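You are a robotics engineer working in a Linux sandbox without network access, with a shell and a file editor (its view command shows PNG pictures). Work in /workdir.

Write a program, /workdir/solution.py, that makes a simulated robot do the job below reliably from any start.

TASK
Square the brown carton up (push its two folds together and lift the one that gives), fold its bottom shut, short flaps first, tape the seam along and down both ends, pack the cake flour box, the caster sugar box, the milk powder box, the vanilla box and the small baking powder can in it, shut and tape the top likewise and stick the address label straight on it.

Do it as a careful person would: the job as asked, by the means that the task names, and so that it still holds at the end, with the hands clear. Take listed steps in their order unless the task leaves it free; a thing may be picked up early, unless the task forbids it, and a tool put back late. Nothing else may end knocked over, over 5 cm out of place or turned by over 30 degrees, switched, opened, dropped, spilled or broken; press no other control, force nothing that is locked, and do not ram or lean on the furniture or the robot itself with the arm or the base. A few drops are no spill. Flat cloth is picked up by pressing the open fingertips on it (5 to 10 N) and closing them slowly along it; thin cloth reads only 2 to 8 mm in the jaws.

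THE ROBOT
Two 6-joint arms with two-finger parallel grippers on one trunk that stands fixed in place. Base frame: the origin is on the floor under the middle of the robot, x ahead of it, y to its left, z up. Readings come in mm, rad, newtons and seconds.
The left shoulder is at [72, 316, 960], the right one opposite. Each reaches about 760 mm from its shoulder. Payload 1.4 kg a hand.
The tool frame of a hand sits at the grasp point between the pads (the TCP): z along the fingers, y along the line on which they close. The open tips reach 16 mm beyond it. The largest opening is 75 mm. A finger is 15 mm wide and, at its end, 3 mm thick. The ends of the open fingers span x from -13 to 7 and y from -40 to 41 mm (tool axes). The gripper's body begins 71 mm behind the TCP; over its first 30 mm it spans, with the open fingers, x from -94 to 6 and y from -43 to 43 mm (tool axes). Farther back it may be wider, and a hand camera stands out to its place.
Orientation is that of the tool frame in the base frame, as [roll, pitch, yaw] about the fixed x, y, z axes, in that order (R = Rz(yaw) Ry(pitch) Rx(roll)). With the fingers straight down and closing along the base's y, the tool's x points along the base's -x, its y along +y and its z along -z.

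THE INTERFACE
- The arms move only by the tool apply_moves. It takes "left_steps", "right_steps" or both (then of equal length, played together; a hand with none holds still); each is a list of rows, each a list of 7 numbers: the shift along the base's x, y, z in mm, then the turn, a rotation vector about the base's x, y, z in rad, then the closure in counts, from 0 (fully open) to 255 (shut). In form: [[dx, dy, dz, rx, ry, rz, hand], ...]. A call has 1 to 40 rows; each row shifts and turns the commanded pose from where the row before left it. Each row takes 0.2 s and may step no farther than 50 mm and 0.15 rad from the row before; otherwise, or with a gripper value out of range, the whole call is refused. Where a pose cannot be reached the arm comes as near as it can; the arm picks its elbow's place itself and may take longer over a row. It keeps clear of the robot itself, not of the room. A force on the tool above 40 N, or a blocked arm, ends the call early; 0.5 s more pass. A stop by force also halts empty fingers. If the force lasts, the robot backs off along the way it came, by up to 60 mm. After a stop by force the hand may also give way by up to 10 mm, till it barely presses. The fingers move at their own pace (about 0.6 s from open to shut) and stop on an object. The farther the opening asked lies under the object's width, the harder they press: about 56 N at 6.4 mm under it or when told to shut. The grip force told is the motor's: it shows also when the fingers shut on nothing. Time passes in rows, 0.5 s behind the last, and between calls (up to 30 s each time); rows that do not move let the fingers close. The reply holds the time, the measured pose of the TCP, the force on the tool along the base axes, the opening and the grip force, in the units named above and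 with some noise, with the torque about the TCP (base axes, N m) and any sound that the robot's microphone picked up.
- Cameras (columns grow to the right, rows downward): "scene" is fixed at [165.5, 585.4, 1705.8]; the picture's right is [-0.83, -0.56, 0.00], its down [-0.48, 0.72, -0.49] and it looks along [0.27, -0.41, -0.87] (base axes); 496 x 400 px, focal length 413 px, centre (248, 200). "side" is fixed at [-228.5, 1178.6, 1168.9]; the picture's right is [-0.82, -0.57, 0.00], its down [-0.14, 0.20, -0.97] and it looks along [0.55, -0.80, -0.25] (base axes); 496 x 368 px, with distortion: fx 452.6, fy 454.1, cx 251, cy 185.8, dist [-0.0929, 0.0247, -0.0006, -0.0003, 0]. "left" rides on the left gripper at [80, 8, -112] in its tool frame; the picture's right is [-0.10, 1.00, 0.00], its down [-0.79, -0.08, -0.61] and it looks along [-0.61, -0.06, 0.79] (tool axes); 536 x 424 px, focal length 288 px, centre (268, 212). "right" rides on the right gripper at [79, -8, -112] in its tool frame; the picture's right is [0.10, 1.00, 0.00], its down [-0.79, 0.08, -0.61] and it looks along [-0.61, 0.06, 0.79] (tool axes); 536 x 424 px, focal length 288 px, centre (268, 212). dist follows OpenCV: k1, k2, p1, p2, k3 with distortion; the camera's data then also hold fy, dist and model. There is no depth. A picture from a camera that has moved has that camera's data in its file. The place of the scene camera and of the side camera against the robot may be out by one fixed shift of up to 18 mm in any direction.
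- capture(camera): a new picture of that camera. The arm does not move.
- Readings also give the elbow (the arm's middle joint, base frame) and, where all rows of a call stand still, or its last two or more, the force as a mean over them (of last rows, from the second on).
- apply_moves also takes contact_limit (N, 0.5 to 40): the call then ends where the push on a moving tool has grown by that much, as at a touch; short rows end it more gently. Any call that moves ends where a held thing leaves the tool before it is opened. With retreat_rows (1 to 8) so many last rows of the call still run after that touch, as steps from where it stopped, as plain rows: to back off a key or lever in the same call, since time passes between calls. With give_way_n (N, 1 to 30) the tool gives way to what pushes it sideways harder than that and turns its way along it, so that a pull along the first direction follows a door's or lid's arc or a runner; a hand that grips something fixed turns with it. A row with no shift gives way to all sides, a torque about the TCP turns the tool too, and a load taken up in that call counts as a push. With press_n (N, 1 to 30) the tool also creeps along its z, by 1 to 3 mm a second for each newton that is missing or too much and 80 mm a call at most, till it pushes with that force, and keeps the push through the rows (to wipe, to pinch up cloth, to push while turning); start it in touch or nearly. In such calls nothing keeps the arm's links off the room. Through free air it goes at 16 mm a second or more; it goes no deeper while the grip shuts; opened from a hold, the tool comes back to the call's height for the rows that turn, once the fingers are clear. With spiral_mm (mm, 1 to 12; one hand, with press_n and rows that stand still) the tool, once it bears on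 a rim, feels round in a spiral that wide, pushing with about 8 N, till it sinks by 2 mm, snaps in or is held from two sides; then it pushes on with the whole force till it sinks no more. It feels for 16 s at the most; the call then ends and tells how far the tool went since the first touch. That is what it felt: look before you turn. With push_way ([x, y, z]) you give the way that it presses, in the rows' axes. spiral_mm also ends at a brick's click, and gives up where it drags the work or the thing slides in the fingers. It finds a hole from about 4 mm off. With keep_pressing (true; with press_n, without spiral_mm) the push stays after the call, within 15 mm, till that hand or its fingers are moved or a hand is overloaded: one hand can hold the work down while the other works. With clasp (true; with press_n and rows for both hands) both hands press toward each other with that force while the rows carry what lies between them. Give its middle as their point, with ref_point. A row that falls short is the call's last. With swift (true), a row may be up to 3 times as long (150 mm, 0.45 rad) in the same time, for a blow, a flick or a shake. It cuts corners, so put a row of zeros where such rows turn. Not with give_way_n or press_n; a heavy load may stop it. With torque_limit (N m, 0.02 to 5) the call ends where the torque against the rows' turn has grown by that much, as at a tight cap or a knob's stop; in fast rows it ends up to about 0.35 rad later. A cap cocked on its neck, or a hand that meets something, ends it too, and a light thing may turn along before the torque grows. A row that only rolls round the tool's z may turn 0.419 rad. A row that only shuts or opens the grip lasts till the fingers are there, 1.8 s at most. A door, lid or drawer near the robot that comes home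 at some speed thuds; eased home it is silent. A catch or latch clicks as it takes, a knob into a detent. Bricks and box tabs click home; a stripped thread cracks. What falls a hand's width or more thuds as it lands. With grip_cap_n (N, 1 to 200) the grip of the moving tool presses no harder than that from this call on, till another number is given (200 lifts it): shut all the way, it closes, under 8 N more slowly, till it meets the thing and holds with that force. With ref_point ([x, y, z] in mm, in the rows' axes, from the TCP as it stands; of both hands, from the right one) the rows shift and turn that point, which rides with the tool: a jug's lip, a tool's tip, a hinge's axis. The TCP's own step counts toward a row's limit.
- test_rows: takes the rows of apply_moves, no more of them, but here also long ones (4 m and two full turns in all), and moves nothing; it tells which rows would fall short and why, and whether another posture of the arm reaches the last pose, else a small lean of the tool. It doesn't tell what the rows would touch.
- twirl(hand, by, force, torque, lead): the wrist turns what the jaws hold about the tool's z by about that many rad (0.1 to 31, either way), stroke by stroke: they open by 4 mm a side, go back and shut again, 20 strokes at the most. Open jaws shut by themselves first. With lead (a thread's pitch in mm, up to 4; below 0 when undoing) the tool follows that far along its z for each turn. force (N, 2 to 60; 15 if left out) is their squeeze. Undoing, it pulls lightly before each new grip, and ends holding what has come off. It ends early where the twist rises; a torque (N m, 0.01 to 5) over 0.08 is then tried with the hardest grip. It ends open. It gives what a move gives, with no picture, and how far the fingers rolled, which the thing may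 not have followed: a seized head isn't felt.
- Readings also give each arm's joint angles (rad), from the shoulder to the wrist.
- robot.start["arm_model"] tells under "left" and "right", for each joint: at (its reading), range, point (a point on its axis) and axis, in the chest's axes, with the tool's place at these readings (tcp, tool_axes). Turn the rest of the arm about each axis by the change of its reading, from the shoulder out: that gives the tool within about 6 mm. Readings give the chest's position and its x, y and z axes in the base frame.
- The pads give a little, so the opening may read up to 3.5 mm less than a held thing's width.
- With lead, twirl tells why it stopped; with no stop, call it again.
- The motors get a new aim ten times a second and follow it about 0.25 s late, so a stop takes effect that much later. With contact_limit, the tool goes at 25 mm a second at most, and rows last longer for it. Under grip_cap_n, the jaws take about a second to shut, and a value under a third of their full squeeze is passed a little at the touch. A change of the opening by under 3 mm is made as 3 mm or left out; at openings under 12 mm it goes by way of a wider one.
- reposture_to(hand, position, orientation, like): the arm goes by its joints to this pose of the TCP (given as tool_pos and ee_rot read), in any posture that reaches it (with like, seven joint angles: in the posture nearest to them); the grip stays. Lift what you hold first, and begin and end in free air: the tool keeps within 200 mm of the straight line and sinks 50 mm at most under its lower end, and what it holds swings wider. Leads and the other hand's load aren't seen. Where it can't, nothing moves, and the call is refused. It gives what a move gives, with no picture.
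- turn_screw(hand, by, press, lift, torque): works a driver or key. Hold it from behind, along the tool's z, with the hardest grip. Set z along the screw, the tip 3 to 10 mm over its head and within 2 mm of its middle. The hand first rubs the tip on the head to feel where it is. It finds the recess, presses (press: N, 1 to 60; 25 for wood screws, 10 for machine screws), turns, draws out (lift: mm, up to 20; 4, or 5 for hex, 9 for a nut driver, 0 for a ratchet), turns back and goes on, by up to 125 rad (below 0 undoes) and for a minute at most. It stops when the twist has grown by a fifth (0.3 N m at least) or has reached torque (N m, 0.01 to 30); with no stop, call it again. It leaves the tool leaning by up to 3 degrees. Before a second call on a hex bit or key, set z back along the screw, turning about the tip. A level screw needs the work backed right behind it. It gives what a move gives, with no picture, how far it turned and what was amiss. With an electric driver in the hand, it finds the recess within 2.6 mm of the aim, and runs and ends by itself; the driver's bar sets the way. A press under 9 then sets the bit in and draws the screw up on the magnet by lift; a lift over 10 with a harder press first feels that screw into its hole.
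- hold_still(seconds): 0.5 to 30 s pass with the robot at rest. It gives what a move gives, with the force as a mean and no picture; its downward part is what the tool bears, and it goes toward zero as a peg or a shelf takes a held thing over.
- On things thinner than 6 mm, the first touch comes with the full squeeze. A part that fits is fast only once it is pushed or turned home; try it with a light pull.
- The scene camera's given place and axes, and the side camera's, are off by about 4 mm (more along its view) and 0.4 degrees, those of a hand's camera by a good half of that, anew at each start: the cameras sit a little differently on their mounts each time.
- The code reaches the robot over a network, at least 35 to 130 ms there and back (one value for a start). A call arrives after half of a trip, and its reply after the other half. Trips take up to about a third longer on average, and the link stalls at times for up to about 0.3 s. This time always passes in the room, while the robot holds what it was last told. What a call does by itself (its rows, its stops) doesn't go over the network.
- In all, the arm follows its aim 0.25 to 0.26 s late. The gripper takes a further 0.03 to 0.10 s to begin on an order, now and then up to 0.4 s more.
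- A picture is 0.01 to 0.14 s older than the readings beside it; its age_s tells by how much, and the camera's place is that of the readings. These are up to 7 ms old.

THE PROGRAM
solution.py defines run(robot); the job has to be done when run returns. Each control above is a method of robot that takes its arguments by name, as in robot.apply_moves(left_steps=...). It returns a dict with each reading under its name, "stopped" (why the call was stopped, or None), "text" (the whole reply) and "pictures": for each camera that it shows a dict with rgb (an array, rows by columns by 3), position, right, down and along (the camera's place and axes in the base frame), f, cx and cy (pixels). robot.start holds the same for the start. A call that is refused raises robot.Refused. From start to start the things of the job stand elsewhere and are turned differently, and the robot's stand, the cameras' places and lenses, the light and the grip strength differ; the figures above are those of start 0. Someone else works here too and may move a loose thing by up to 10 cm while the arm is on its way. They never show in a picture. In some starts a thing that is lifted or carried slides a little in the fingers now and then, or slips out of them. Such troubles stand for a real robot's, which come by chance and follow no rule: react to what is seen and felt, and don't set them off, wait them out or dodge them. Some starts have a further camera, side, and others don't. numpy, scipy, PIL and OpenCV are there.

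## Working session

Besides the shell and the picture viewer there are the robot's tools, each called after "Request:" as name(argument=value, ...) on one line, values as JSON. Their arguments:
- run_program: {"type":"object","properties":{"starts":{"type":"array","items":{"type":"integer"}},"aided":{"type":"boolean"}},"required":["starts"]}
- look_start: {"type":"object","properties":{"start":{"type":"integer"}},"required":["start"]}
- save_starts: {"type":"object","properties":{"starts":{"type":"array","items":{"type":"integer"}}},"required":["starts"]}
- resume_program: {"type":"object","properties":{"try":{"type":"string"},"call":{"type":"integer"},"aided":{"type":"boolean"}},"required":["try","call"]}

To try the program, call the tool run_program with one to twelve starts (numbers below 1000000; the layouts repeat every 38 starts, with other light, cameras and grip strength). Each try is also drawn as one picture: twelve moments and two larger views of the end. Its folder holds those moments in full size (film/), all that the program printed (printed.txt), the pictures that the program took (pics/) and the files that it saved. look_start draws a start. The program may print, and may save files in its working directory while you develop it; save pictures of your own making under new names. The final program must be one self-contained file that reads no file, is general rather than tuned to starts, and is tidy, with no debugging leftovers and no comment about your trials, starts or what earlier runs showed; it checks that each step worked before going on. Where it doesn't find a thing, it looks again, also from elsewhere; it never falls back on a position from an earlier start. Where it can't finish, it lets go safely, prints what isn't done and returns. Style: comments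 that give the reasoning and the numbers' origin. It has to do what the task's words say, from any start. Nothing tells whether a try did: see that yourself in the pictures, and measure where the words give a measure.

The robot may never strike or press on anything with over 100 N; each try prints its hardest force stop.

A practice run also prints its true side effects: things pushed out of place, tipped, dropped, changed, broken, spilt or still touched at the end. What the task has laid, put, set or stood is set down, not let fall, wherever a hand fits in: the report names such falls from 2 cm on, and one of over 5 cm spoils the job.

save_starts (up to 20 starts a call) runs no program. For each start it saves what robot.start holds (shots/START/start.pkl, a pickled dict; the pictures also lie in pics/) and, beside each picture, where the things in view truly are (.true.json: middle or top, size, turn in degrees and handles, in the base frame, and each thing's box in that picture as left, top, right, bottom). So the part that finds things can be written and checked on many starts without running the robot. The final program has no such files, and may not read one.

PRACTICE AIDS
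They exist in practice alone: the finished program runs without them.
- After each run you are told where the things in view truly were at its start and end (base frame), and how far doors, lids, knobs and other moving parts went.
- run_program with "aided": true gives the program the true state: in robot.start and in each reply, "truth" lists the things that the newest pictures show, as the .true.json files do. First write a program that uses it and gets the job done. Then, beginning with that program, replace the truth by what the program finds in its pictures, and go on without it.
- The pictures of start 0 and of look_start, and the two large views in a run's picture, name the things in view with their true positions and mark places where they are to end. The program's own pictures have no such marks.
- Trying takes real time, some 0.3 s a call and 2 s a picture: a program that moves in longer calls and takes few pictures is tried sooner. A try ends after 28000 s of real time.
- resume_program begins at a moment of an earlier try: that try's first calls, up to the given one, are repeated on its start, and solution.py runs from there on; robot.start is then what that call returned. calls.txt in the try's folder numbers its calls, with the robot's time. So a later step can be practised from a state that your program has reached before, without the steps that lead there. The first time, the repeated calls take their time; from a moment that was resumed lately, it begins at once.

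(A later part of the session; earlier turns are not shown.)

```bash
cd /workdir && cat src/b_room.py src/d_carton.py src/e_things.py src/f_poses.py
```

```text
# ----------------------------------------------------------------------------------------------
# Keeping clear: the things are boxes, and an arm is a cloud of points and balls.
# ----------------------------------------------------------------------------------------------
TABLE = 740.0


class Box:
    def __init__(self, p, R, size):
        self.p, self.R, self.size = np.asarray(p, float), R, np.asarray(size, float)

    def corners(self):
        return self.p + (np.array(list(product((-0.5, 0.5), repeat=3))) * self.size) @ self.R.T


def gaps(balls, boxes):
    """The least distance from balls (x, y, z, radius) to each box; below zero they are inside."""
    axes = np.array([box.R for box in boxes])
    local = balls[:, :3] @ axes - np.einsum("bi,bij->bj", np.array([box.p for box in boxes]), axes)[:, None]
    over = np.abs(local) - np.array([box.size for box in boxes])[:, None] / 2
    return (np.linalg.norm(np.maximum(over, 0), axis=2) + np.minimum(over.max(2), 0) - balls[:, 3]).min(1)


def apartness(a, b):
    return (cdist(a[:, :3], b[:, :3]) - a[:, 3:] - b[:, 3]).min()


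def carried(balls, p, R):
    return np.column_stack([p + balls[:, :3] @ R.T, balls[:, 3]])


def rod(a, b, radius, count):
    return np.column_stack([np.linspace(a, b, count), np.full(count, radius)])


# The gripper in tool axes, as stated and as measured in the scene camera's pictures: a finger is a
# wedge from its 20 x 3 mm end to its 110 x 25 mm root; behind come rail, motor and camera.
FINGER = np.vstack([rod((x0, y0, 16), (x1, y1, -58), 0, 8) for y0, y1 in ((0, 0), (3, 25))
                    for x0, x1 in zip(np.linspace(-13, 7, 5), np.linspace(-107, 7, 5))])
HAND_BODY = np.vstack([rod((x, -33, -75), (x, 33, -75), 12, 5) for x in np.linspace(-88, -6, 5)]
                      + [rod((-44, 0, -110), (-44, 0, -170), 30, 3), rod((-83, 0, -98), (-83, 0, -98), 18, 1),
                         rod((0, 0, -122), (55, 0, -122), 8, 4), rod((82, -8, -123), (82, 8, -123), 21, 2)])


def arm_balls(hand, q, width, held=None):
    """The arm from the elbow on, with what it holds (balls in tool axes)."""
    p, R, points, axes = chain(hand, q)
    finger, normal = FINGER + [0, width / 2, 0, 0], -SIDE[hand] * axes[4]
    on_tool = [finger, finger * [1, -1, 1, 1], HAND_BODY] + ([] if held is None else [held])
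    knuckle = points[3] - 40 * normal
    return np.vstack([carried(np.vstack(on_tool), p, R), rod(points[4] - 70 * normal, points[4] - 40 * normal, 32, 2),
                      rod(knuckle - 14 * axes[3], knuckle + 14 * axes[3], 35, 2), rod(points[2], points[3], 30, 8)])


class Room:
    """The things round the arms, each a list of boxes under its name."""

    def __init__(self):
        # The robot's beam is taken 8 mm larger all round, as the robot keeps its arms that far from it.
        square = np.eye(3)
        self.things = {"table": [Box((700, 0, TABLE - 50), square, (1060, 1800, 100))],
                       "robot": [Box((34, 0, 830), square, (284, 856, 82)), Box((0, 0, 1300), square, (70, 70, 900))]}

    def boxes(self, but=()):
        return [box for name, boxes in self.things.items() if name not in but for box in boxes]

    def clearance(self, balls, others=None, but=()):
        least = gaps(balls, self.boxes(but)).min()
        if others is not None:
            least = min(least, apartness(balls, others))
        return least

    def route(self, arm, goal, others):
        """Postures that take an arm to a goal, with as wide a margin as can be had."""
        for margin, leeway in ((24, 2), (12, 5), (5, 10)):
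            way = self.way_with(margin, leeway, arm, goal, others)
            if way:
                return way
        raise Trouble(f"the {arm.hand} arm finds no free way to {np.round(goal[0])}")

    def way_with(self, margin, leeway, arm, goal, others):
        """Near an end that has less than the margin, what it has less the leeway will do.

        The shortest way over a net of postures is tried, and where it fails that link is struck out.
        """
        hand, width = arm.hand, max(arm.width, 75 * (1 - arm.grip / 255))

        def free(q):
            return self.clearance(arm_balls(hand, q, width, arm.held), others)

        ends = [joints_for(hand, *pose[:2])[0] for pose in (arm.aim, goal)]
        allowed = [(pose, free(q)) for pose, q in zip((arm.aim, goal), ends)]

        def fine(q):
            here = pose_at(hand, q)
            return free(q) >= min(margin, *(have - leeway + 0.2 * np.linalg.norm(here[0] - pose[0]) for pose, have in allowed))

        def steps(a, b):
            count = int(np.abs((b - a) * JOINT_LEVER).sum() / 22) + 1
            return [a + (b - a) * (k + 1) / count for k in range(count)]

        dice, nodes, verdicts = np.random.default_rng(0), list(ends), {}
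        for spread in (0, 0.12, 0.25, 0.4, 0.5):
            if spread:
                near = [joints_for(hand, p + far * way, R)[0] for p, R in (arm.aim[:2], goal[:2]) for far in (250 * spread, 500 * spread)
                        for way in (Z, -R[:, 2], unit(Z - R[:, 2]), SIDE[hand] * Y, unit(SIDE[hand] * Y - R[:, 2]), -X, X)]
                near += [ends[0] + dice.uniform(-0.1, 1.1) * (ends[1] - ends[0]) + dice.normal(0, spread, 6) for _ in range(50)]
                nodes += [q for q in np.clip(near, *(JOINT_RANGE + [0.06, -0.06]).T)
                          if joints_for(hand, *pose_at(hand, q))[1] > 0.03 and fine(q)]
            lengths = cdist(np.array(nodes) * JOINT_LEVER, np.array(nodes) * JOINT_LEVER) + 40
            for _ in range(120):
                for (i, j), good in verdicts.items():
                    lengths[i, j] *= good
                before = dijkstra(lengths, indices=0, return_predecessors=True)[1]
                if before[1] < 0:
                    break
                way = [1]
                while way[0] != 0:
                    way.insert(0, before[way[0]])
                for i, j in zip(way, way[1:]):
                    if (i, j) not in verdicts:
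                        between_them = steps(nodes[i], nodes[j])
                        verdicts[i, j] = verdicts[j, i] = all(map(fine, between_them[1::2] + between_them[::2]))
                    if not verdicts[i, j]:
                        break
                else:
                    return [nodes[i] for i in way]
        return None
# ----------------------------------------------------------------------------------------------
# The carton: four walls round a parallelogram, and eight flaps. Sizes as measured in pictures.
# ----------------------------------------------------------------------------------------------
LONG, WIDE, HIGH, FLAP, CARD = 220.0, 150.0, 101.0, 75.0, 3.5
UP, DOWN = 1, -1
NEAR, FAR = "near", "far"
WALLS = (LEFT, RIGHT, NEAR, FAR)
OUTWARD = {LEFT: 1, RIGHT: -1, NEAR: 1, FAR: -1}
OPPOSITE = {**OTHER, NEAR: FAR, FAR: NEAR}
FLAPS = list(product((UP, DOWN), WALLS))


class Carton(Thing):
    """Middle p, and axes R: along the seam to the left, toward the robot, and up to the end being worked on.

    skew is the angle by which the end walls have risen from flat (90 degrees: square), and flaps
    holds how far each (end, wall) flap is folded in (90 degrees: shut). taped names the ends that are.
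    """

    def __init__(self, p, R, skew=90.0):
        self.p, self.R, self.skew, self.flaps, self.taped = p, R, skew, dict.fromkeys(FLAPS, 0.0), ()

    along = property(lambda self: unit(self.R[:, 0] * [1, 1, 0]))
    away = property(lambda self: cross(self.along, Z))
    stands = property(lambda self: abs(self.R[2, 2]) > 0.5)
    # Short flaps that are folded in keep the walls square; without them the carton shears at a touch.
    firm = property(lambda self: any(min(self.flaps[end, hand] for hand in SIDE) > 45 for end in (UP, DOWN)))
    top = property(lambda self: self.p + (HIGH / 2 + CARD) * Z)

    def changed(self, by):
        """As for any thing; further figures change the skew and then the flaps' angles."""
        by = np.pad(by, (0, 15 - len(by)))
        return super().changed(by).but(skew=self.skew + by[6], flaps={key: self.flaps[key] + more for key, more in zip(FLAPS, by[7:])})

    def folded(self, **angles):
        """With the named upper flaps at these angles."""
        return self.but(flaps={**self.flaps, **{(UP, wall): angle for wall, angle in angles.items()}})

    def put(self, x, y, heading):
        """Slid to this place, with the seam at this azimuth."""
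        return self.at(vec(x, y, self.p[2]), rot(Z, heading - azimuth(self.along)) @ self.R)

    def resting(self, gap=0.0):
        """Raised or lowered till its lowest corner is this far over the table."""
        return self.at(self.p + (TABLE + gap - min(box.corners()[:, 2].min() for box in self.boxes())) * Z, self.R)

    def ends_swapped(self):
        """The same carton, with its sides named as after half a turn about the upright."""
        return self.but(R=self.R * [-1, -1, 1], flaps={(end, wall): self.flaps[end, OPPOSITE[wall]] for end, wall in FLAPS})

    def faces_swapped(self):
        """The same carton, with its sides named as after half a turn about the seam."""
        return self.but(R=self.R * [1, -1, -1], skew=180 - self.skew, taped=tuple(-end for end in self.taped),
                        flaps={(end, wall): self.flaps[-end, wall if wall in SIDE else OPPOSITE[wall]] for end, wall in FLAPS})

    def wall(self, name):
        """The middle of a wall's inner face, its outward normal, its direction and its width."""
        (along, toward, up), s = self.R.T, OUTWARD[name]
        across = toward * sind(self.skew) + along * cosd(self.skew)
        if name in SIDE:
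            return self.p + s * LONG / 2 * along, s * cross(across, up), across, WIDE
        return self.p + s * WIDE / 2 * across, s * toward, along, LONG

    def flap(self, wall, angle=None, end=UP):
        """The middle of a flap's crease, the way from there to its free edge, and its outward normal."""
        angle = self.flaps[end, wall] if angle is None else angle
        (middle, out, _, _), up = self.wall(wall), end * self.R[:, 2]
        # The short flaps' creases lie one card's thickness farther in, so that the long ones shut over them.
        crease = middle + (HIGH / 2 - CARD * (wall in SIDE)) * up
        return crease, up * cosd(angle) - out * sind(angle), out * cosd(angle) + up * sind(angle)

    def boxes(self):
        """The flaps in the order of FLAPS, then the walls."""
        panels = []
        for end, wall in FLAPS:
            crease, way, normal = self.flap(wall, end=end)
            width = WIDE - 2 * CARD if wall in SIDE else LONG
            panels.append(Box(crease + FLAP / 2 * way + CARD / 2 * normal, frame(way, y=normal), (width, CARD, FLAP)))
        for middle, out, _, width in map(self.wall, WALLS):
            panels.append(Box(middle + CARD / 2 * out, frame(self.R[:, 2], y=out), (width, CARD, HIGH)))
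        return panels

    solids = boxes

    def edges(self):
        return box_edges(self.boxes())

    def variants(self):
        return [self.but(skew=self.skew + more) for more in ((0, -8, 8, -16, 16) if self.stands and not self.firm else (0,))]

    def matched(self, views, others):
        if not self.stands:
            return fitted(self, (10, 10, 2 + 4 * abs(sind(2 * self.skew)), 0, 0, 6, 0.1 * (self.skew - 2)), views, others)
        return fitted(self, (8, 8, 2, 0, 0, 4, 5), views, others, (4, 3, 2, 1.5))

    def refined(self, views, corrected, others):
        """The card's two faces give twin edges, so the fit is also begun 6 mm off. Flaps spring back by
        amounts that differ, so each loose upper one is tried at all angles, with a bonus for the expected one."""
        if not self.stands:
            return self, corrected
        starts = (self.changed(np.r_[6 * way, 0, 0, 0]) for way in (self.along, self.away, -self.along, -self.away))
        carton, corrected = max([(self, corrected), *(start.matched(views, others) for start in starts)], key=lambda fit: merit(*fit, others))
        for k, wall in enumerate(() if UP in self.taped else WALLS):
            def score(angle):
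                total, seen = support(carton.folded(**{wall: angle}), corrected, others, range(12 * k, 12 * k + 12), 2.0)
                return total - 0.33 * seen + 8 * (abs(angle - self.flaps[UP, wall]) < 12)
            carton = carton.folded(**{wall: max(np.arange(-44, 105, 4.0), key=score)})
        flaps = [(4 if end == UP else 2) * (end not in self.taped) for end, _ in FLAPS]
        return fitted(carton, (5, 5, 2, 0.7, 0.7, 3, 4, *flaps), views, others, (3, 2, 2, 1.5, 1.2, 1))
# ----------------------------------------------------------------------------------------------
# The other things, with sizes as measured in pictures. All start at the middle of where they may be.
# ----------------------------------------------------------------------------------------------
TRAY_FLOOR, BOARD_TOP = TABLE + 4, TABLE + 8
FLOUR, SUGAR, MILK, VANILLA, CAN = "cake flour box", "caster sugar box", "milk powder box", "vanilla box", "baking powder can"


def block(middle, *size):
    return Box(middle, np.eye(3), size)


def packet(hue, *size):
    """A box on the tray. Its faces bear white labels, so its colour shows near their rims."""
    rim = np.array([(x, y, 0.5) for x, y in product((-0.46, -0.2, 0.2, 0.46), (-0.43, 0.43))]) * size
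    return Thing((450, 420, TRAY_FLOOR + size[2] / 2), [block(0 * Z, *size)], paint=(hue, 0.15, rim))


GOODS = {FLOUR: packet(219, 110, 55, 40), SUGAR: packet(341, 90, 50, 35), MILK: packet(135, 70, 45, 30),
         VANILLA: packet(274, 75, 30, 28),
         # Of the can, the borders of the orange on its lid and side show best.
         CAN: Thing((450, 420, TRAY_FLOOR + 20), (), [(20 * Z, 20.5, 1), (13 * Z, 24.6, -1), (-16 * Z, 24.6, -1)],
                    [block(0 * Z, 50, 50, 40)], (28, 0.42, np.array(list(product((-10, 10), (-10, 10), (-5, 10))))))}
TRAY = Thing((430, 390, TABLE + 6), [block(0 * Z, 220, 320, 12)])
BOARD = Thing((470, -390, TABLE + 4), [block(0 * Z, 340, 280, 8)])
LEAFLET = Thing((660, 60, TABLE), [Box(rot(Y, 30) @ vec(1, 0, 148.5), rot(Y, 30), (2, 420, 297))],
                bulk=[Box(rot(Y, 30) @ vec(20, 0, 148.5), rot(Y, 30), (40, 420, 297))])
TABLE_EDGE = Thing((290, 0, TABLE), [block(0 * Z, 0.2, 900, 0.2)])
FEEDER = Thing((420, -450, BOARD_TOP + 37), [block(0 * Z, 107, 119, 73)])
LABEL_LENGTH, LABEL_WIDTH = 114.0, 76.0
# Its glaring white looks larger than it is, and so nearer: the label's height is not left to the fit.
LABEL = Thing((390, -450, BOARD_TOP + 75), [block(0 * Z, LABEL_LENGTH, LABEL_WIDTH, 0.4)]).but(spread=(10, 10, 0, 0, 0, 6))
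# The tape gun lies on its side: x from the handle to the roller, z up. Tape runs from the roll over the roller.
ROLL, ROLLER, HANDLE = vec(35.5, 9.3, 0), vec(142, -50, 0), vec(-87.5, -17, 0)
GUN = Thing((480, -300, BOARD_TOP + 29), [block(HANDLE, 127, 21, 28)],
            [(ROLL + 23.7 * Z, 53, 1), (ROLL + 23.7 * Z, 37.4, 1), (ROLLER + 24 * Z, 12, 1)],
            [block(HANDLE, 127, 22, 28), block(ROLL, 100, 100, 58), block(vec(115, -38, 0), 78, 48, 56)],
            (0, 0.3, np.array([ROLL + vec(x, y, 24) for x, y in product((-18, 18), repeat=2)]
                              + [HANDLE + vec(x, 0, 10) for x in (-50, -17, 17, 50)])))


def flat_carton():
    """The carton as it comes: bottom flaps toward the robot, the end walls risen by 2 degrees."""
    return Carton(vec(450, 20, TABLE + CARD + WIDE / 2 * sind(2)), np.column_stack([Y, -Z, -X]), 2.0)


def bulk_of(things, but):
    return [box for name, thing in things.items() if name != but for box in thing.boxes()]
# ----------------------------------------------------------------------------------------------
# How the hands meet the things. The angles keep the gripper's body and camera off the flaps.
# ----------------------------------------------------------------------------------------------
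TIP = vec(-3, 0, 16)       # the middle of the shut fingers' end
TIP_CORNERS = np.array(list(product((-13, 7), (-3, 3), (16.0,))))
TOE = vec(7, 0, 16)        # the end of the fingers' straight side
SOLE = vec(-57, 0, -17)    # the middle of their sloping side, which is 110 mm long


def with_point(p, R, point=TIP):
    """The pose that puts a point of the tool at p."""
    return p - R @ point, R


def touching(p, normal, R):
    """The pose in which the shut fingers' foremost corner meets, at p, a face with this normal."""
    return with_point(p, R, TIP_CORNERS[np.argmin(TIP_CORNERS @ (normal @ R))])


def shifted(pose, by):
    return pose[0] + by, pose[1]


def backed(pose, by):
    return shifted(pose, -by * pose[1][:, 2])


def leaning(hand, along, lean, tilt):
    """Fingers down and closing along a line, their tips leant inward along it and tilted away from the robot."""
    away = cross(along, Z)
    return rot(along, -tilt) @ rot(away, -SIDE[hand] * lean) @ pointing(0, azimuth(away))


def short_flap_push(carton, hand, angle, tilt, gap=0.0, out=56.0):
    """The fingertip on a short flap, so far out from the crease; the hand rights itself as it goes into the carton."""
    crease, way, normal = carton.flap(hand, angle)
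    R = leaning(hand, carton.along, np.interp(angle, (-25, 0, 90, 150, 170), (42, 36, 24, 2, -4)), np.interp(angle, (45, 120), (tilt, 10)))
    return with_point(crease + out * way + (CARD + gap) * normal - 20 * carton.away, R, TIP - 3 * SIDE[hand] * Y)


def short_flap_splay(carton, hand, angle, tilt, gap=0.0):
    """The fingertip on a short flap's inner face."""
    crease, way, normal = carton.flap(hand, angle)
    R = leaning(hand, carton.along, np.interp(angle or 0, (-110, 0), (20, 2)), tilt)
    return touching(crease + 56 * way - gap * normal - 15 * (hand == RIGHT) * carton.away, -normal, R)


def flap_pinch(carton, wall, angle, lean, aside, out, bend=0.0):
    """The left jaws round a long flap, aside of its middle and so far out from its crease, leant from its left end."""
    crease, way, normal = carton.flap(wall, angle)
    inward, along = -way * cosd(bend) - normal * sind(bend), carton.R[:, 0]
    return (crease + out * way + CARD / 2 * normal + aside * along,
            frame(inward * cosd(lean) - along * sind(lean), x=along * cosd(lean) + inward * sind(lean)))


def from_the_end(hand, along, lean):
    """Fingers closing across the seam, leant in from the hand's own end of it."""
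    return frame(-Z * cosd(lean) - SIDE[hand] * along * sind(lean), x=SIDE[hand] * along)


def sole_down(p, toe_way, lean):
    """The sloping side laid level at p, the tips toward toe_way: a press 110 mm long."""
    return with_point(p, rot(toe_way, -lean) @ frame(toe_way * sind(37) - Z * cosd(37), x=toe_way), SOLE)


def astride(carton, height, lean):
    """The left fingertips to either side of the seam, 25 mm from its left end."""
    return with_point(carton.top + 85 * carton.along + height * Z, from_the_end(LEFT, carton.along, lean), TOE)


def holding(thing, hold):
    """The tool's pose when it has a thing there; hold is the thing's pose in tool axes."""
    R = thing.R @ hold[1].T
    return thing.p - R @ hold[0], R


def hold_of(thing, pose):
    return pose[1].T @ (thing.p - pose[0]), pose[1].T @ thing.R


def gun_grasp(gun):
    """The handle taken close behind the roll, where the gun droops least, with the camera toward the roller."""
    return gun.p + gun.R @ vec(-42, HANDLE[1], -6), frame(-gun.R[:, 2], x=gun.R[:, 0])


def gun_pivot_grasp(gun, cant=0, tilt=10):
    """The handle taken the other way round, as the wrist's range allows it where the gun lies."""
    return gun.p + gun.R @ vec(-72, HANDLE[1], 0), gun.R @ rot(X, cant) @ pointing(tilt)


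def gun_on(carton, along, height, rake, aside=0.0):
    """The gun with its roller's middle at this place over the seam; with a rake of 0 it points straight down."""
    ahead = -Z * cosd(rake) - carton.along * sind(rake)
    R = np.column_stack([ahead, cross(carton.R[:, 1], ahead), carton.R[:, 1]])
    return GUN.at(carton.top + along * carton.along + height * Z + aside * carton.away - R @ ROLLER, R)


def end_clasp(hand, p, along, gap, tilt):
    """A fingertip on an end wall, on the line through p."""
    s = SIDE[hand]
    return touching(p + s * (LONG / 2 + CARD + gap) * along, s * along, rot(Z, -s * 12) @ leaning(hand, along, 38, tilt))
```

```bash
cd /workdir && cat src/k_move.py src/z_run.py; cat ck.py mall.sh stub.sh; ls
```

```text
# ----------------------------------------------------------------------------------------------
# Moving the erect carton with two fingertips: sliding it, turning it round, and turning it over.
# ----------------------------------------------------------------------------------------------
POKE_TURNS = [pointing(tilt, toward, roll) for tilt in range(0, 61, 15) for toward in range(0, 360 if tilt else 1, 30) for roll in range(0, 360, 30)]


def pokes(job, hand, spots):
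    """The smoothest run of poses that keeps a fingertip on the spots (point, normal, carton), for as many as can be reached."""
    fixed, layers, total, last = job.room.boxes(but=(CARTON,)), [], None, None
    for p, normal, carton in spots:
        options, boxes = [], fixed + carton.boxes()
        for pose in (touching(p, normal, R) for R in POKE_TURNS if R[:, 2] @ normal < 0.1):
            q, room = joints_for(hand, *pose, job.arm[hand].offset)
            if room > 0.1 and (last is None or np.linalg.norm(last - q * JOINT_LEVER, axis=1).min() < 260):
                # The farther from the touch, the more room is asked for.
                balls = arm_balls(hand, q, 0)
                far = np.linalg.norm(balls[:, :3] - p, axis=1)
                gap = gaps((balls + np.outer(np.minimum(0.12 * far, 16), (0, 0, 0, 1)))[far > 26], boxes).min()
                if gap > 0:
                    options.append((pose, q * JOINT_LEVER, 60 * max(0, 0.4 - room) + 6 * max(0, 4 - gap)))
        if not options:
            break
        poses, postures, costs = zip(*options)
        sums = np.zeros((len(poses), 1)) if last is None else total + (cdist(postures, last) / 20) ** 2
        total, last = sums.min(1) + costs, np.array(postures)
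        layers.append((poses, sums.argmin(1)))
    way, k = [], layers and total.argmin()
    for poses, before in reversed(layers):
        way.insert(0, poses[k])
        k = before[k]
    return way


def push_along(job, states, spot, force, slack):
    """Take the carton through these states by two opposite fingertips; spot(carton) is the right one's (point, normal).

    Returns the plan, cut short where an arm's reach ends, as (states, stage(k, gap, force)).
    """
    spots = {RIGHT: [(*spot(state), state) for state in states]}
    spots[LEFT] = [(state.p + (p - state.p) * [-1, -1, 1], -normal, state) for p, normal, state in spots[RIGHT]]
    ways = {hand: pokes(job, hand, spots[hand]) for hand in SIDE}
    count = min(map(len, ways.values()))

    def stage(k, gap, push=0.0):
        return {hand: (*shifted(ways[hand][k], gap * spots[hand][k][1]), -push * spots[hand][k][1]) for hand in SIDE}

    def act():
        for arm in job.arm.values():
            arm.grip, arm.touch = SHUT, TIP
        job.approach({hand: pose[:2] for hand, pose in stage(0, 20).items()})
        job.lead_both(stage(0, -slack), speed=40, wait=1)
        job.lead_both(*(stage(k, -slack, force) for k in range(count)), speed=60, wait=2)
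        job.lead_both(stage(count - 1, 0), stage(count - 1, 22), speed=50)
        job.locate(CARTON, states[count - 1])

    return count, act


def on_the_way(carton, goal, turn, count):
    return [carton.put(*(carton.p + share * (goal.p - carton.p))[:2], azimuth(carton.along) + share * turn) for share in np.linspace(0, 1, count)]


def slide_carton(job, goal):
    """Clasp it by the middles of its end walls, and drag it."""
    states = on_the_way(job.carton, goal, azimuth(goal.along) - azimuth(job.carton.along), 4)
    count, act = push_along(job, states, lambda state: (state.p - (LONG / 2 + CARD) * state.along + 5 * Z, -state.along), 7, 4)
    require(count > 1, "the fingers cannot get at the carton's ends")
    act()


def turning_stroke(job, goal, most):
    """Push two opposite walls near their ends: that turns the carton anticlockwise about its middle."""
    carton, plans = job.carton, []
    for wall in WALLS:
        def spot(state, wall=wall):
            middle, normal, _, width = state.wall(wall)
            return middle + CARD * normal + (width / 2 - 22) * cross(Z, normal) + 22 * Z, normal

        # The right fingertip can follow its spot from the side near the robot round to the far side.
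        start = azimuth(spot(carton)[0] - carton.p)
        turn = min(most, (-28 if wall in SIDE else -2) - start)
        if start > -135 and turn > 5:
            states = on_the_way(carton, goal, turn, int(turn / 14) + 2)
            count, act = push_along(job, states, spot, 0, 0)
            plans.append((turn * (count - 1) / (len(states) - 1), act))
    turn, act = max(plans, key=lambda plan: plan[0], default=(0, None))
    require(turn > 5, "the fingers cannot get at the carton's corners")
    act()


def turn_round(job, goal):
    """Turn the carton anticlockwise till it stands as the goal does, with its ends swapped."""
    def missing():
        return (azimuth(goal.along) + 180 - azimuth(job.carton.along) + 45) % 360 - 45

    for _ in range(6):
        if missing() < 9:
            return job.note(CARTON, job.carton.ends_swapped())
        job.attempt("turn the carton round", lambda: turning_stroke(job, goal, missing()), done=lambda: missing() < 9)
    raise Trouble("could not turn the carton round")


def arrange(job, works, later=()):
    """See to it that the carton stands square, where these works can be done, and if it can be the later ones too."""
    for _ in range(2):
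        carton = job.carton
        if not job.suits(works, carton):
            goal = job.standing_place(works, later, carton)
            if distance(goal.pose, carton.pose) > 10:
                slide_carton(job, goal) if carton.firm else carry(job, works, later)
        # Pushed at its ends, a carton that is more than 7 degrees out of square folds up.
        if not job.carton.firm and abs(job.carton.skew - 90) > 5:
            handle(job, SHEAR, job.carton)


def clasp_stages(carton, tilts, heights, gap):
    """Both fingertips 42 mm under the carton's middle, and lifted by so much."""
    return [{hand: end_clasp(hand, carton.p + (height - 42) * Z, carton.along, gap, tilt) for hand, tilt in zip(SIDE, tilts)} for height in heights]


CLASP_TILTS = ((20, 34), (20, 45), (34, 34), (10, 45))
CLASP = Work(lambda carton, tilts: clasp_stages(carton, tilts, (0,), 24) + clasp_stages(carton, tilts, (87,), 0), CLASP_TILTS)
UNCLASP = Work(lambda carton, tilts: clasp_stages(carton, tilts, (89,), 24) + clasp_stages(carton, tilts, (158,), 0), CLASP_TILTS)


def overturned(carton):
    return carton.at(carton.p, rot(carton.along, 180) @ carton.R).faces_swapped().resting()


def find_either_way_up(job):
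    return job.locate(CARTON, job.carton, overturned(job.carton))


def turn_over(job):
    """Lifted by two fingertips under its centre of gravity, the carton swings over between them by itself."""
    arrange(job, [CLASP])
    carton = job.carton
    goal = job.standing_place([UNCLASP], [*OPENING, *PACKING], overturned(carton), range(100, 131, 5))
    (tilts,) = job.choose(Work(lambda state, tilts: CLASP.stages(state, tilts) + UNCLASP.stages(goal, tilts), CLASP_TILTS))
    # 4 mm off the middle toward the robot, so that it tips away from the robot.
    start, end = carton.p - 4 * carton.away, goal.p + 12 * goal.away

    def stage(share, away, height, gap=-3.0, force=5.0):
        along = rot(Z, min(share / 0.6, 1) * (azimuth(goal.along) - azimuth(carton.along))) @ carton.along
        p = vec(*(start + share * (end - start))[:2], TABLE + height) + away * cross(along, Z)
        return {hand: (*end_clasp(hand, p, along, gap, tilt), force * (0.12 * Z - SIDE[hand] * along)) for hand, tilt in zip(SIDE, tilts)}

    low = carton.p[2] - 42 - TABLE
    for arm in job.arm.values():
        arm.grip, arm.touch = SHUT, TIP
    job.approach({hand: pose[:2] for hand, pose in stage(0, 0, low, 24).items()})
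    job.lead_both(stage(0, 0, low, -5, 0), speed=40, wait=1)
    job.lead_both(stage(0, 0, low), speed=40, wait=2)
    job.lead_both(stage(0, 8, 112), speed=40)
    # Slowly, for nothing damps the swing. Its corners clear the table when the fingertips are 170 mm up.
    job.lead_both(stage(0.3, 0, 140), stage(0.6, -15, 170), speed=14, wait=8)
    job.note(CARTON, goal)
    for away, height in ((-22, 140), (-10, 118), (0, 99)):
        job.lead_both(stage(1, away, height), speed=25, wait=2)
    job.lead_both(stage(1, 0, 101, 0, 0), stage(1, 0, 101, 25, 0), speed=50)
    require(UP not in find_either_way_up(job).taped, "the carton did not swing over")
# ----------------------------------------------------------------------------------------------
# The job from beginning to end.
# ----------------------------------------------------------------------------------------------
def get_gun_ready(job):
    job.gun_rest = gun_resting_place(job)
    move_gun(job, "turn the tape gun", job.gun_rest)


def erect_carton(job):
    job.attempt("square the carton up", lambda: square_up(job), lambda: find_lying(job, job.carton.skew), lambda: is_square(job.carton))


def stand_carton(job):
    lay = job.carton
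    job.attempt("stand the carton up", lambda: carry(job, [], shutting(job)), lambda: job.locate(CARTON, job.carton, lay), lambda: job.carton.stands)


def shut_bottom(job):
    fold_shut(job, 166)


def tape_bottom(job):
    tape_seam(job, [CLASP])


def set_upright(job):
    job.attempt("turn the carton over", lambda: turn_over(job), lambda: find_either_way_up(job), lambda: UP not in job.carton.taped)


def shut_top(job):
    job.attempt("move the carton", lambda: arrange(job, shutting(job)))
    fold_shut(job, 140)


def tape_top(job):
    tape_seam(job, [])


def put_gun_back(job):
    move_gun(job, "put the tape gun back", job.gun_home)


STEPS = [("finding the things", look_round), ("readying the tape gun", get_gun_ready), ("squaring the carton up", erect_carton),
         ("standing it up", stand_carton), ("folding the bottom shut", shut_bottom), ("taping the bottom", tape_bottom),
         ("turning the carton over", set_upright), ("packing", pack_goods), ("folding the top shut", shut_top),
         ("taping the top", tape_top), ("sticking the label on", stick_label), ("putting the tape gun back", put_gun_back)]


def run(robot):
    job = Job(robot)
    for k, (_, step) in enumerate(STEPS):
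        try:
            step(job)
        except Trouble as trouble:
            print(f"Stopped: {trouble}. Not done: {', '.join(name for name, _ in STEPS[k:])}.")
            break
    job.withdraw()
    job.travel(PARKED)
# load a run's checkpoint (or a locate record) into the offline mock
import sys; sys.argv=sys.argv[:1]
from mock import *
import glob
def ck(run,s,k,loc=None):
    n,d,fr=pickle.load(open(f'/workdir/runs/{run}_start{s}/ck_{k}.pkl','rb'))
    j=Mock(Link(0)); j.pics=0; j.w=40; j.eases=[]; j.near={}; j.__dict__.update(d)
    if loc:
        r=pickle.load(open(f'/workdir/runs/{run}_start{s}/loc_{loc:04d}.pkl','rb'))
        for nm,t in r['things'].items(): j.note(nm,t)
        j.note(r['name'],r['result'])
    return j
def why(j,stages,touches=(),width=8.):
    for k,st in enumerate(stages):
        o={}; B={}
        for h in SIDE:
            if h in st:
                q,room=joints_for(h,*st[h][:2],j.arm[h].offset); o[h[0]+' room']=100*room; B[h]=arm_balls(h,q,width)
                if room<.1: o[h[0]+' q'+str(np.round(q,2))]=-99
                for n,b in j.room.things.items():
                    if n not in (CARTON,*touches): o[h[0]+'|'+n]=gaps(B[h],b).min()
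                if CARTON in st: o[h[0]+'|c']=gaps(B[h][B[h][:,3]>0],st[CARTON].boxes()).min()+8
        if len(B)==2: o['l|r']=apartness(B[LEFT],B[RIGHT])-20
        print(' ',k,*['%s=%.0f'%x for x in o.items() if x[1]<14])
def whyw(j,w,c):
    e,ch=j.best_choice(w,c); print(round(e),ch); why(j,w.stages(c,*ch),w.touches,w.width)
def mk(n):
    j=Mock(Link(n)); j.pics=0; j.w=40; j.eases=[]; j.near={}; th=layout(n); j.table_edge=th.pop('edge').p[0]
    for k,t in th.items(): j.note({'gun':TAPE_GUN,'label':ADDRESS,'feeder':LABEL_FEEDER}.get(k,k),t)
    j.gun_home=j.things[TAPE_GUN]
    for h in SIDE: j.arm[h].aim=survey_pose(h,*SURVEY[-1])
    return j
cd /workdir; export OPENBLAS_NUM_THREADS=1; python3 build.py; rm -f v/m0.txt v/m1.txt
python3 mock.py "list(${1:-range(38)})[::2]" > v/m0.txt 2>&1 &
python3 mock.py "list(${1:-range(38)})[1::2]" > v/m1.txt 2>&1; wait; cat v/m0.txt v/m1.txt | sort -n
cd /workdir; python3 build.py
cat > solution.py <<E
import sys; sys.path.insert(0,'/workdir')
from dev import *
def run(robot): main(robot,$1)
E
python3 -c "import solution" && echo ok
__pycache__
build.py
ck.py
crop.py
dev.py
ds.py
e1.py
ed.py
lagf.py
lagfit.py
last.py
lay.py
lg.sh
lint.py
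mall.sh
maps.py
maps2.py
mock.py
montage.py
mv.py
old
pics
rec.py
reloc.py
resurvey.py
runs
shots
sol.py
solution.py
src
start0
stub.sh
t1.py
truth.py
v
```

```bash
cd /workdir && cat mock.py dev.py ed.py lg.sh
```

```text
# dry run on a layout: the arms go exactly where they are aimed and things are where they are expected
import sys,time,traceback,pickle
from lay import *
import sol
class Link:
    def __init__(s,n): s.start=pickle.load(open(f'/workdir/shots/{n}/start.pkl','rb')); s.t=0; s.n=0
    def hold_still(s,seconds): s.t+=seconds
VERB=len(sys.argv)>2 and sys.argv[2]=='v'
class Mock(Job):
    def send(s,rows,**k):
        for h in rows:
            a=s.arm[h]; a.grip=rows[h][-1][2]; a.command=rows[h][-1][:2]; a.q=a.reading_for(a.aim); a.read_pose=pose_at(h,a.q); a.width=75*(1-a.grip/255)
            if a.held is not None and h==LEFT: a.width=s.w
        s.link.t+=.2*len(rows[h])+.6; s.link.n+=1
    def settle(s,*a,**k): pass
    def look(s,h): s.pics+=1; return Link.__new__(Link)
    def confirm(s,n,*h): s.pics+=len(h)
    def locate(s,name,*g,hands=SIDE):
        g=g[0] if g else s.things[name]; s.note(name,g); s.pictures(g.p+20*Z,[h for h in hands if s.arm[h].held is None]); return g
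    def best_place(s,*a):
        s.np=getattr(s,'np',0)+1; return Job.best_place(s,*a)
    def choose(s,work,thing=None):
        e,c=s.best_choice(work,thing or s.carton); s.eases.append((round(e),sys._getframe(1).f_code.co_name.replace('<dictcomp>',sys._getframe(2).f_code.co_name),c)); return c
    def follow(s,paths,*a,**k):
        for i in range(len(next(iter(paths.values())))):
            B={h:(arm.balls(joints_for(h,*paths[h][i][:2])[0]) if h in paths else arm.balls()) for h,arm in s.arm.items()}
            f=sys._getframe(1)
            while f.f_code.co_name in('lead','lead_both','shift','travel','approach','pictures','locate'): f=f.f_back
            w={'l|r':apartness(B[LEFT],B[RIGHT])-20}
            for h in paths:
                for n,b in s.room.things.items():
                    if n not in(CARTON,'table') and n not in GOODS and not(n in(TAPE_GUN,'board') and 'gun' in f.f_code.co_name) and not(n in(ADDRESS,LABEL_FEEDER) and 'label' in f.f_code.co_name) and not(n=='tray' and f.f_code.co_name=='pack'): w[h[0]+'|'+n]=gaps(B[h],b).min()
            for n,v in w.items():
                if v<2: key=f.f_code.co_name+':'+n; s.near[key]=min(s.near.get(key,9),round(v))
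        return Job.follow(s,paths,*a,**k)
    def attempt(s,what,step,*a,**k): return step()
sol.require=lambda g,t:None if g or not any(w in str(t) for w in('cannot get','no place','no room')) else (_ for _ in ()).throw(Trouble(t))
sol.measure_hold=lambda job:None
sol.measure_label=lambda job,hold:(job.pictures(job.arm[RIGHT].point(hold[0]),[LEFT],0,330),hold)[1]
sol.fitted=lambda t,s,v,*a:(t,v)
sol.tape_on=lambda v,p,*a:np.ones(len(p),bool)
def dry(n,upto=99):
    j=Mock(Link(n)); j.pics=0; j.w=40; j.eases=[]; j.near={}; th=layout(n); j.table_edge=th.pop('edge').p[0]; t0=time.time()
    for k,t in th.items(): j.note({'gun':TAPE_GUN,'label':ADDRESS,'feeder':LABEL_FEEDER}.get(k,k),t)
    j.gun_home=j.things[TAPE_GUN]
    for h in SIDE: j.arm[h].aim=survey_pose(h,*SURVEY[-1])
    out=['from %.0f,%.0f,%.0f'%(*j.carton.p[:2],azimuth(j.carton.along))]
    for name,step in STEPS[1:upto]:
        t=time.time()
        try: step(j)
        except Trouble as e: out.append('FAIL %s: %s @%s'%(step.__name__,e,[f.name for f in traceback.extract_tb(sys.exc_info()[2]) if f.name not in('<lambda>','attempt','dry')][1:])); break
        c=j.carton; s='%.0f,%.0f,%.0f'%(*c.p[:2],azimuth(c.along))
        if VERB: print(step.__name__,s,'%.0fs'%(time.time()-t),j.link.n,j.link.t)
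        if step.__name__ in('erect_carton','stand_carton','set_upright','shut_top','stick_label'): out.append(s)
    print(n,'e%.0f'%j.table_edge,*out,'| low',*['%s%s=%d'%(f,'' if not VERB else c,e) for e,f,c in j.eases if e<6 or VERB],'| near',*['%s=%d'%k for k in j.near.items()],'| %.0fs'%(time.time()-t0),*([j.link.n,j.link.t,j.pics] if VERB else []),flush=True)
    return j
if __name__=='__main__':
    for n in eval(sys.argv[1]): dry(n,int(os.environ.get('UPTO',99)))
# development harness: runs sol.STEPS with logging against the truth, checkpoints, saved views
import sys,pickle,os,glob,time,traceback
import numpy as np
np.set_printoptions(precision=1,suppress=True,linewidth=170)
import sol
from scipy.optimize import least_squares
cv2=sol.cv2; cv2.setNumThreads(1)
from sol import *
KNOWN=('clock','left_','right_','chest','left joints allow','right joints allow','stops so far')
OPT=dict(override=False,verbose=False,scene=False)
class Link:
    def __init__(s,robot,n=0): s.r=robot; s.start=robot.start; s.Refused=robot.Refused; s.n=n; s.truth={}; s.last={}; s.clock=robot.start.get('clock',0)
    def __getattr__(s,name):
        f=getattr(s.r,name)
        def call(**kw):
            try: r=f(**kw)
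            except Exception as e: print('   ! refused',s.n,where(),str(e)[:200]); raise
            s.n+=1; s.clock=r.get('clock',s.clock)
            if name=='capture': s.last={t['name']:t for t in r.get('truth') or []}; s.truth.update(s.last)
            else:
                s.truth={}
                x=[l for l in r['text'].split('\n') if not l.startswith(KNOWN)]
                if x: print('   !',s.n,where(),' | '.join(x)[:200],file=MOVES if all(l.startswith('heard: rip') or l=='heard: snap' for l in x) else sys.stdout)
            return r
        return call
SKIP={'call','send','play','follow','lead','lead_both','shift','grip','travel','settle','pictures','locate','approach','look','confirm','where','_follow','_locate','_look','_confirm','<lambda>','<listcomp>','<dictcomp>','_require','require','_choose','choose','go','_send'}
def where():
    f=sys._getframe(1)
    while f.f_back and f.f_code.co_name in SKIP: f=f.f_back
    return '%s:%d'%(f.f_code.co_name,f.f_lineno-f.f_code.co_firstlineno)
FR=[np.zeros(3),np.eye(3)]
def to_arm(p): return FR[1]@vec(*p)+FR[0]
TNAME={CAN:'small baking powder can',TAPE_GUN:'red tape gun',**{n:n for n in (FLOUR,SUGAR,MILK,VANILLA,ADDRESS)}}
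def fit_frame(job,T):
    P=[(vec(*T[t]['centre']),job.things[n].p,n) for n,t in TNAME.items() if t in T and n in job.things]
    if 'brown carton' in T: w=job.carton.wall(NEAR); P.append((vec(*T['brown carton']['centre']),w[0]+1.75*w[1],CARTON))
    r=lambda x:np.ravel([(rot(Z,x[2]+1e-9)@a-b)[:2]+x[:2] for a,b,_ in P])
    x=least_squares(r,np.zeros(3),loss='soft_l1').x; FR[:]=vec(*x[:2],0),rot(Z,x[2]+1e-9)
    print('frame',x,' '.join('%s(%.0f,%.0f)'%(p[2].split()[-2 if 'box' in p[2] else -1],*e) for p,e in zip(P,r(x).reshape(-1,2))))
def variants(c): return [c,c.ends_swapped(),c.faces_swapped(),c.faces_swapped().ends_swapped()]
WN={'front':NEAR,'back':FAR,'left':LEFT,'right':RIGHT}
def true_carton(T,guess):
    obs=[((UP if n.split()[3]=='bottom' else DOWN,WN[n.split()[2]]),to_arm(t['pivot']),FR[1]@vec(*t['axis']),t['now']) for n,t in T.items() if n.endswith('flap')]
    if len(obs)<2: return None
    w=[T['brown carton '+n]['now'] if n!='back wall' else 180-T['brown carton '+n]['now'] for n in ('left wall','right wall','back wall') if 'brown carton '+n in T]
    best=None
    for k,g in enumerate(variants(guess)):
        c=g.but(skew=w[0] if w else g.skew,flaps={**g.flaps,**{o[0]:o[3] for o in obs}})
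        def res(x):
            d=c.changed(x); o=[]
            for (e,wl),p,a,_ in obs:
                cr,way,n=d.flap(wl,0,e); o+=[cr+1.75*n-p,60*(cross(n,way)-a)]
            return np.r_[np.ravel(o),x[3:]*.005]
        s=least_squares(res,np.zeros(6)); cost=np.linalg.norm(s.x[3:])/57+np.abs(s.fun).max()/20
        if best is None or cost<best[0]:
            t=variants(c.changed(s.x))[k]; mark=variants(g.but(flaps={**dict.fromkeys(FLAPS,0),**{o[0]:1 for o in obs}}))[k]
            t.seen=[key for key in FLAPS if mark.flaps[key]]; t.has_skew=bool(w); t.res=np.abs(s.fun).max(); best=cost,t
    return best[1]
def true_thing(name,T,guess):
    if name==CARTON: return true_carton(T,guess)
    t=T.get(TNAME.get(name))
    if t:
        per=90 if name in(TAPE_GUN,ADDRESS) else 180; d=(t['yaw']+azimuth(FR[1][:,0])-azimuth(guess.R[:,0])+per/2)%per-per/2
        o=guess.at(to_arm(t['centre']),rot(Z,d+1e-9)@guess.R); o.tilt=t.get('tilt'); return o
def brief(c):
    if not isinstance(c,Carton): return '(%.0f,%.0f,%.0f) az%.0f'%(*c.p,azimuth(c.R[:,0]))
    return '(%.0f,%.0f,%.0f) az%.0f sk%.0f '%(*c.p,azimuth(c.along),c.skew)+','.join('%.0f'%c.flaps[UP,w] for w in WALLS)
def differ(c,t):
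    e=(c.p-t.p); r=np.degrees(rotvec(c.R@t.R.T))
    if not isinstance(c,Carton): return 'd(%.0f,%.0f,%.0f) yaw%.1f tilt%s'%(*e,r[2],t.tilt),np.abs(e[:2]).max()>9 or abs(r[2])>6
    f=[c.flaps[UP,w]-t.flaps[UP,w] if (UP,w) in t.seen else None for w in WALLS]
    low=[t.flaps[k] for k in t.seen if k[0]==DOWN and abs(t.flaps[k]-c.flaps[k])>5]
    return ('d(%.0f,%.0f,%.0f) r(%.0f,%.0f,%.1f) '%(*e,*r)+('sk%.0f '%(c.skew-t.skew) if t.has_skew else '')+','.join('?' if v is None else '%.0f'%v for v in f)+(' low%s'%low if low else ''),
            np.abs(e).max()>9 or abs(r[2])>4 or abs(c.skew-t.skew)>6 or max(abs(v or 0) for v in f)>9)
def bare(v):
    v=copy(v); v.__dict__={k:x for k,x in v.__dict__.items() if k not in('gradients','edge_maps')}; v.colour_maps={}; return v
VIEWS=[]
look0=Robot.look
def _look(s,hand):
    v=look0(s,hand); v.truth=s.link.last; v.n=s.link.n; v.tool=s.arm[hand].pose(); v.width=s.arm[hand].width; v.hold=s.hold; VIEWS.append(v)
    if sys._getframe(1).f_code.co_name in('measure_hold','pack','lay_label','take_label','test'): pickle.dump(dict(views=[bare(v)],things=dict(s.things),frame=list(FR),where=where(),packed=list(s.packed)),open('shot_%04d.pkl'%s.link.n,'wb'))
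    return v
Robot.look=_look
def record(kind,job,**k):
    things={n:t for n,t in job.things.items()}
    pickle.dump(dict(views=[bare(v) for v in VIEWS],things=things,frame=list(FR),where=where(),**k),open('%s_%04d.pkl'%(kind,job.link.n),'wb'))
merit0=sol.merit; MER=[]
def _merit(*a): m=merit0(*a); MER.append(m); return m
sol.merit=_merit
locate0=Job.locate
def _locate(s,name,*g,**k):
    VIEWS.clear(); MER.clear(); guess=g[0] if g else s.things[name]; t0=time.process_time()
    try: c=locate0(s,name,*g,**k); err=None
    except Trouble as e: c,err=guess,e
    t1=time.process_time()-t0
    if OPT['scene']: s.link.capture(camera='scene')
    t=true_thing(name,s.link.truth,c); d,bad=differ(c,t) if t else ('',False)
    print('#%d %s %s %s m%.2f/%dv %.0fs %s%s'%(s.link.n,where(),name.split()[-2 if 'box' in name else -1],brief(c),max(MER or [0]),len(VIEWS),t1,d,' BAD' if bad or err else ''))
    record('loc',s,name=name,guesses=g or (guess,),result=c,true=t)
    if OPT['override'] and t and (bad or err):
        s.note(name,t); return t
    if err: raise err
    return c
Job.locate=_locate
confirm0=Job.confirm
def _confirm(s,name,*hands):
    VIEWS.clear(); MER.clear(); c=s.things[name]; err=None
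    try: confirm0(s,name,*hands)
    except Trouble as e: err=e
    t=true_thing(name,s.link.truth,c); d,bad=differ(c,t) if t else ('',False)
    if err or bad or OPT['verbose']: print('   c',s.link.n,where(),np.round(np.array(MER)*100),d,err or '')
    record('con',s,name=name,true=t,merit=list(MER))
    if err and not(OPT['override'] and not bad): raise err
Job.confirm=_confirm
follow0=Robot.follow
def _follow(s,paths,*a,**k):
    try: follow0(s,paths,*a,**k)
    finally:
        o=''
        for h in paths:
            m=s.arm[h]; p,R=m.pose(); o+=' %s%s e%s r%s F%s w%.1f'%(h[0],np.int32(np.round(m.point(m.touch))),np.int32(np.round(m.point(m.touch)-m.aim[0]-m.aim[1]@m.touch)),np.int32(np.round(np.degrees(rotvec(R@m.aim[1].T)))),np.int32(np.round(m.force)),m.width)
        print(s.link.n,where(),o,file=MOVES)
Robot.follow=_follow
send0=Robot.send; LAG=[]
def _send(s,commands,**k):
    try: send0(s,commands,**k)
    finally:
        for h in commands:
            a=s.arm[h]; LAG.append(dict(n=s.link.n,where=where(),hand=h,rows=np.float32([joints_for(h,*c[:2])[0] for c in commands[h]]),q=a.q,way=a.way.copy(),bias=a.bias.copy(),load=a.load,push=a.push,touch=a.touch,force=a.force,aim=a.reading_for(a.aim),stopped=s.reading.get('stopped')))
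Robot.send=_send
tape0=sol.tape_on
def _tape(views,points,across,normal):
    r=tape0(views,points,across,normal); print('   tape',''.join('#' if x else '.' for x in r),end='\n' if normal[2]<.5 else '')
    pickle.dump(dict(views=[bare(v) for v in views],args=(points,across,normal)),open('tape_%04d_%d.pkl'%(views[-1].n,normal[2]>.5),'wb')); return r
sol.tape_on=_tape
hold0=sol.measure_hold
def _hold(job):
    MER.clear(); hold0(job); p,R=job.hold; g=hold_of(GUN,gun_grasp(GUN)); d=p+R@ROLLER-g[0]-g[1]@ROLLER
    print('   hold',job.link.n,'m%.2f'%max(MER),d,file=MOVES if np.abs(d).max()<8 and max(MER)>.3 else sys.stdout)
sol.measure_hold=_hold
choose0=Job.choose
def _choose(s,work,thing=None):
    e,c=s.best_choice(work,thing or s.carton)
    if e<3: print('   low',where(),c,round(e))
    return choose0(s,work,thing)
Job.choose=_choose
def save_ck(job,k):
    job.grip({h:a.grip for h,a in job.arm.items()},wait=1)
    d={a:b for a,b in job.__dict__.items() if a not in('link','reading')}
    pickle.dump((job.link.n,d,list(FR)),open('ck_%d.pkl'%k,'wb')); print('== ck%d call %d t%.0f'%(k,job.link.n,job.link.clock))
def begin(robot,frm=None,**opt):
    global MOVES
    OPT.update(opt); sys.stdout=open('log.txt','w',buffering=1); MOVES=open('moves.txt','w',buffering=1)
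    if frm is None: return Job(Link(robot)),0
    run_,k=frm; n,d,fr=pickle.load(open(glob.glob(f'/workdir/runs/{run_}*')[0]+f'/ck_{k}.pkl','rb')); FR[:]=fr
    L=Link(robot,n); L.start=pickle.load(open('/workdir/shots/0/start.pkl','rb')); job=Job(L); job.__dict__.update(d); job.reading=robot.start
    for h,a in job.arm.items():
        old=a.read_pose[0]; a.read(robot.start); assert np.linalg.norm(old-a.read_pose[0])<8,'RESUME MISMATCH'
    return job,k
def main(robot,frm=None,upto=99,steps=None,**opt):
    job,k0=begin(robot,frm,**opt)
    for k,(name,step) in enumerate(STEPS):
        if k<k0 or k>=upto or (steps and k not in steps): continue
        t=time.process_time(); VIEWS.clear(); MER.clear()
        try: step(job)
        except Exception as e:
            print('FAILED',name,repr(e),[f'{f.name}:{f.lineno}' for f in traceback.extract_tb(sys.exc_info()[2])][1:]); job.link.capture(camera='scene'); break
        finally:
            pickle.dump(LAG,open('lag.pkl','wb'))
            if k==0:
                T={t['name']:t for t in robot.start.get('truth',[])}
                for v in VIEWS: T.update(v.truth)
                if T and CARTON in job.things: fit_frame(job,T)
                record('survey',job); print('edge',job.table_edge,'views',len(VIEWS),'carton',CARTON in job.things and brief(job.carton))
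        print('-- %s cpu %.0fs'%(name,time.process_time()-t),end=' '); save_ck(job,k+1)
    return job
def sub(f,a,b):
    f='/workdir/src/'+f+'.py'; s=open(f).read(); assert s.count(a)==1,(f,s.count(a),a); open(f,'w').write(s.replace(a,b))
def cut(f,a,b,new):
    """replace from the start of a up to the start of b (None: end)"""
    f='/workdir/src/'+f+'.py'; s=open(f).read(); assert s.count(a)==1,(f,s.count(a),a); i=s.index(a); j=len(s) if b is None else s.index(b,i+1); open(f,'w').write(s[:i]+new+s[j:])
for d in /workdir/runs/$1_start${2:-*}; do echo "=== $(basename $d)"; cat $d/log.txt | cut -c1-${W:-230}; done
```

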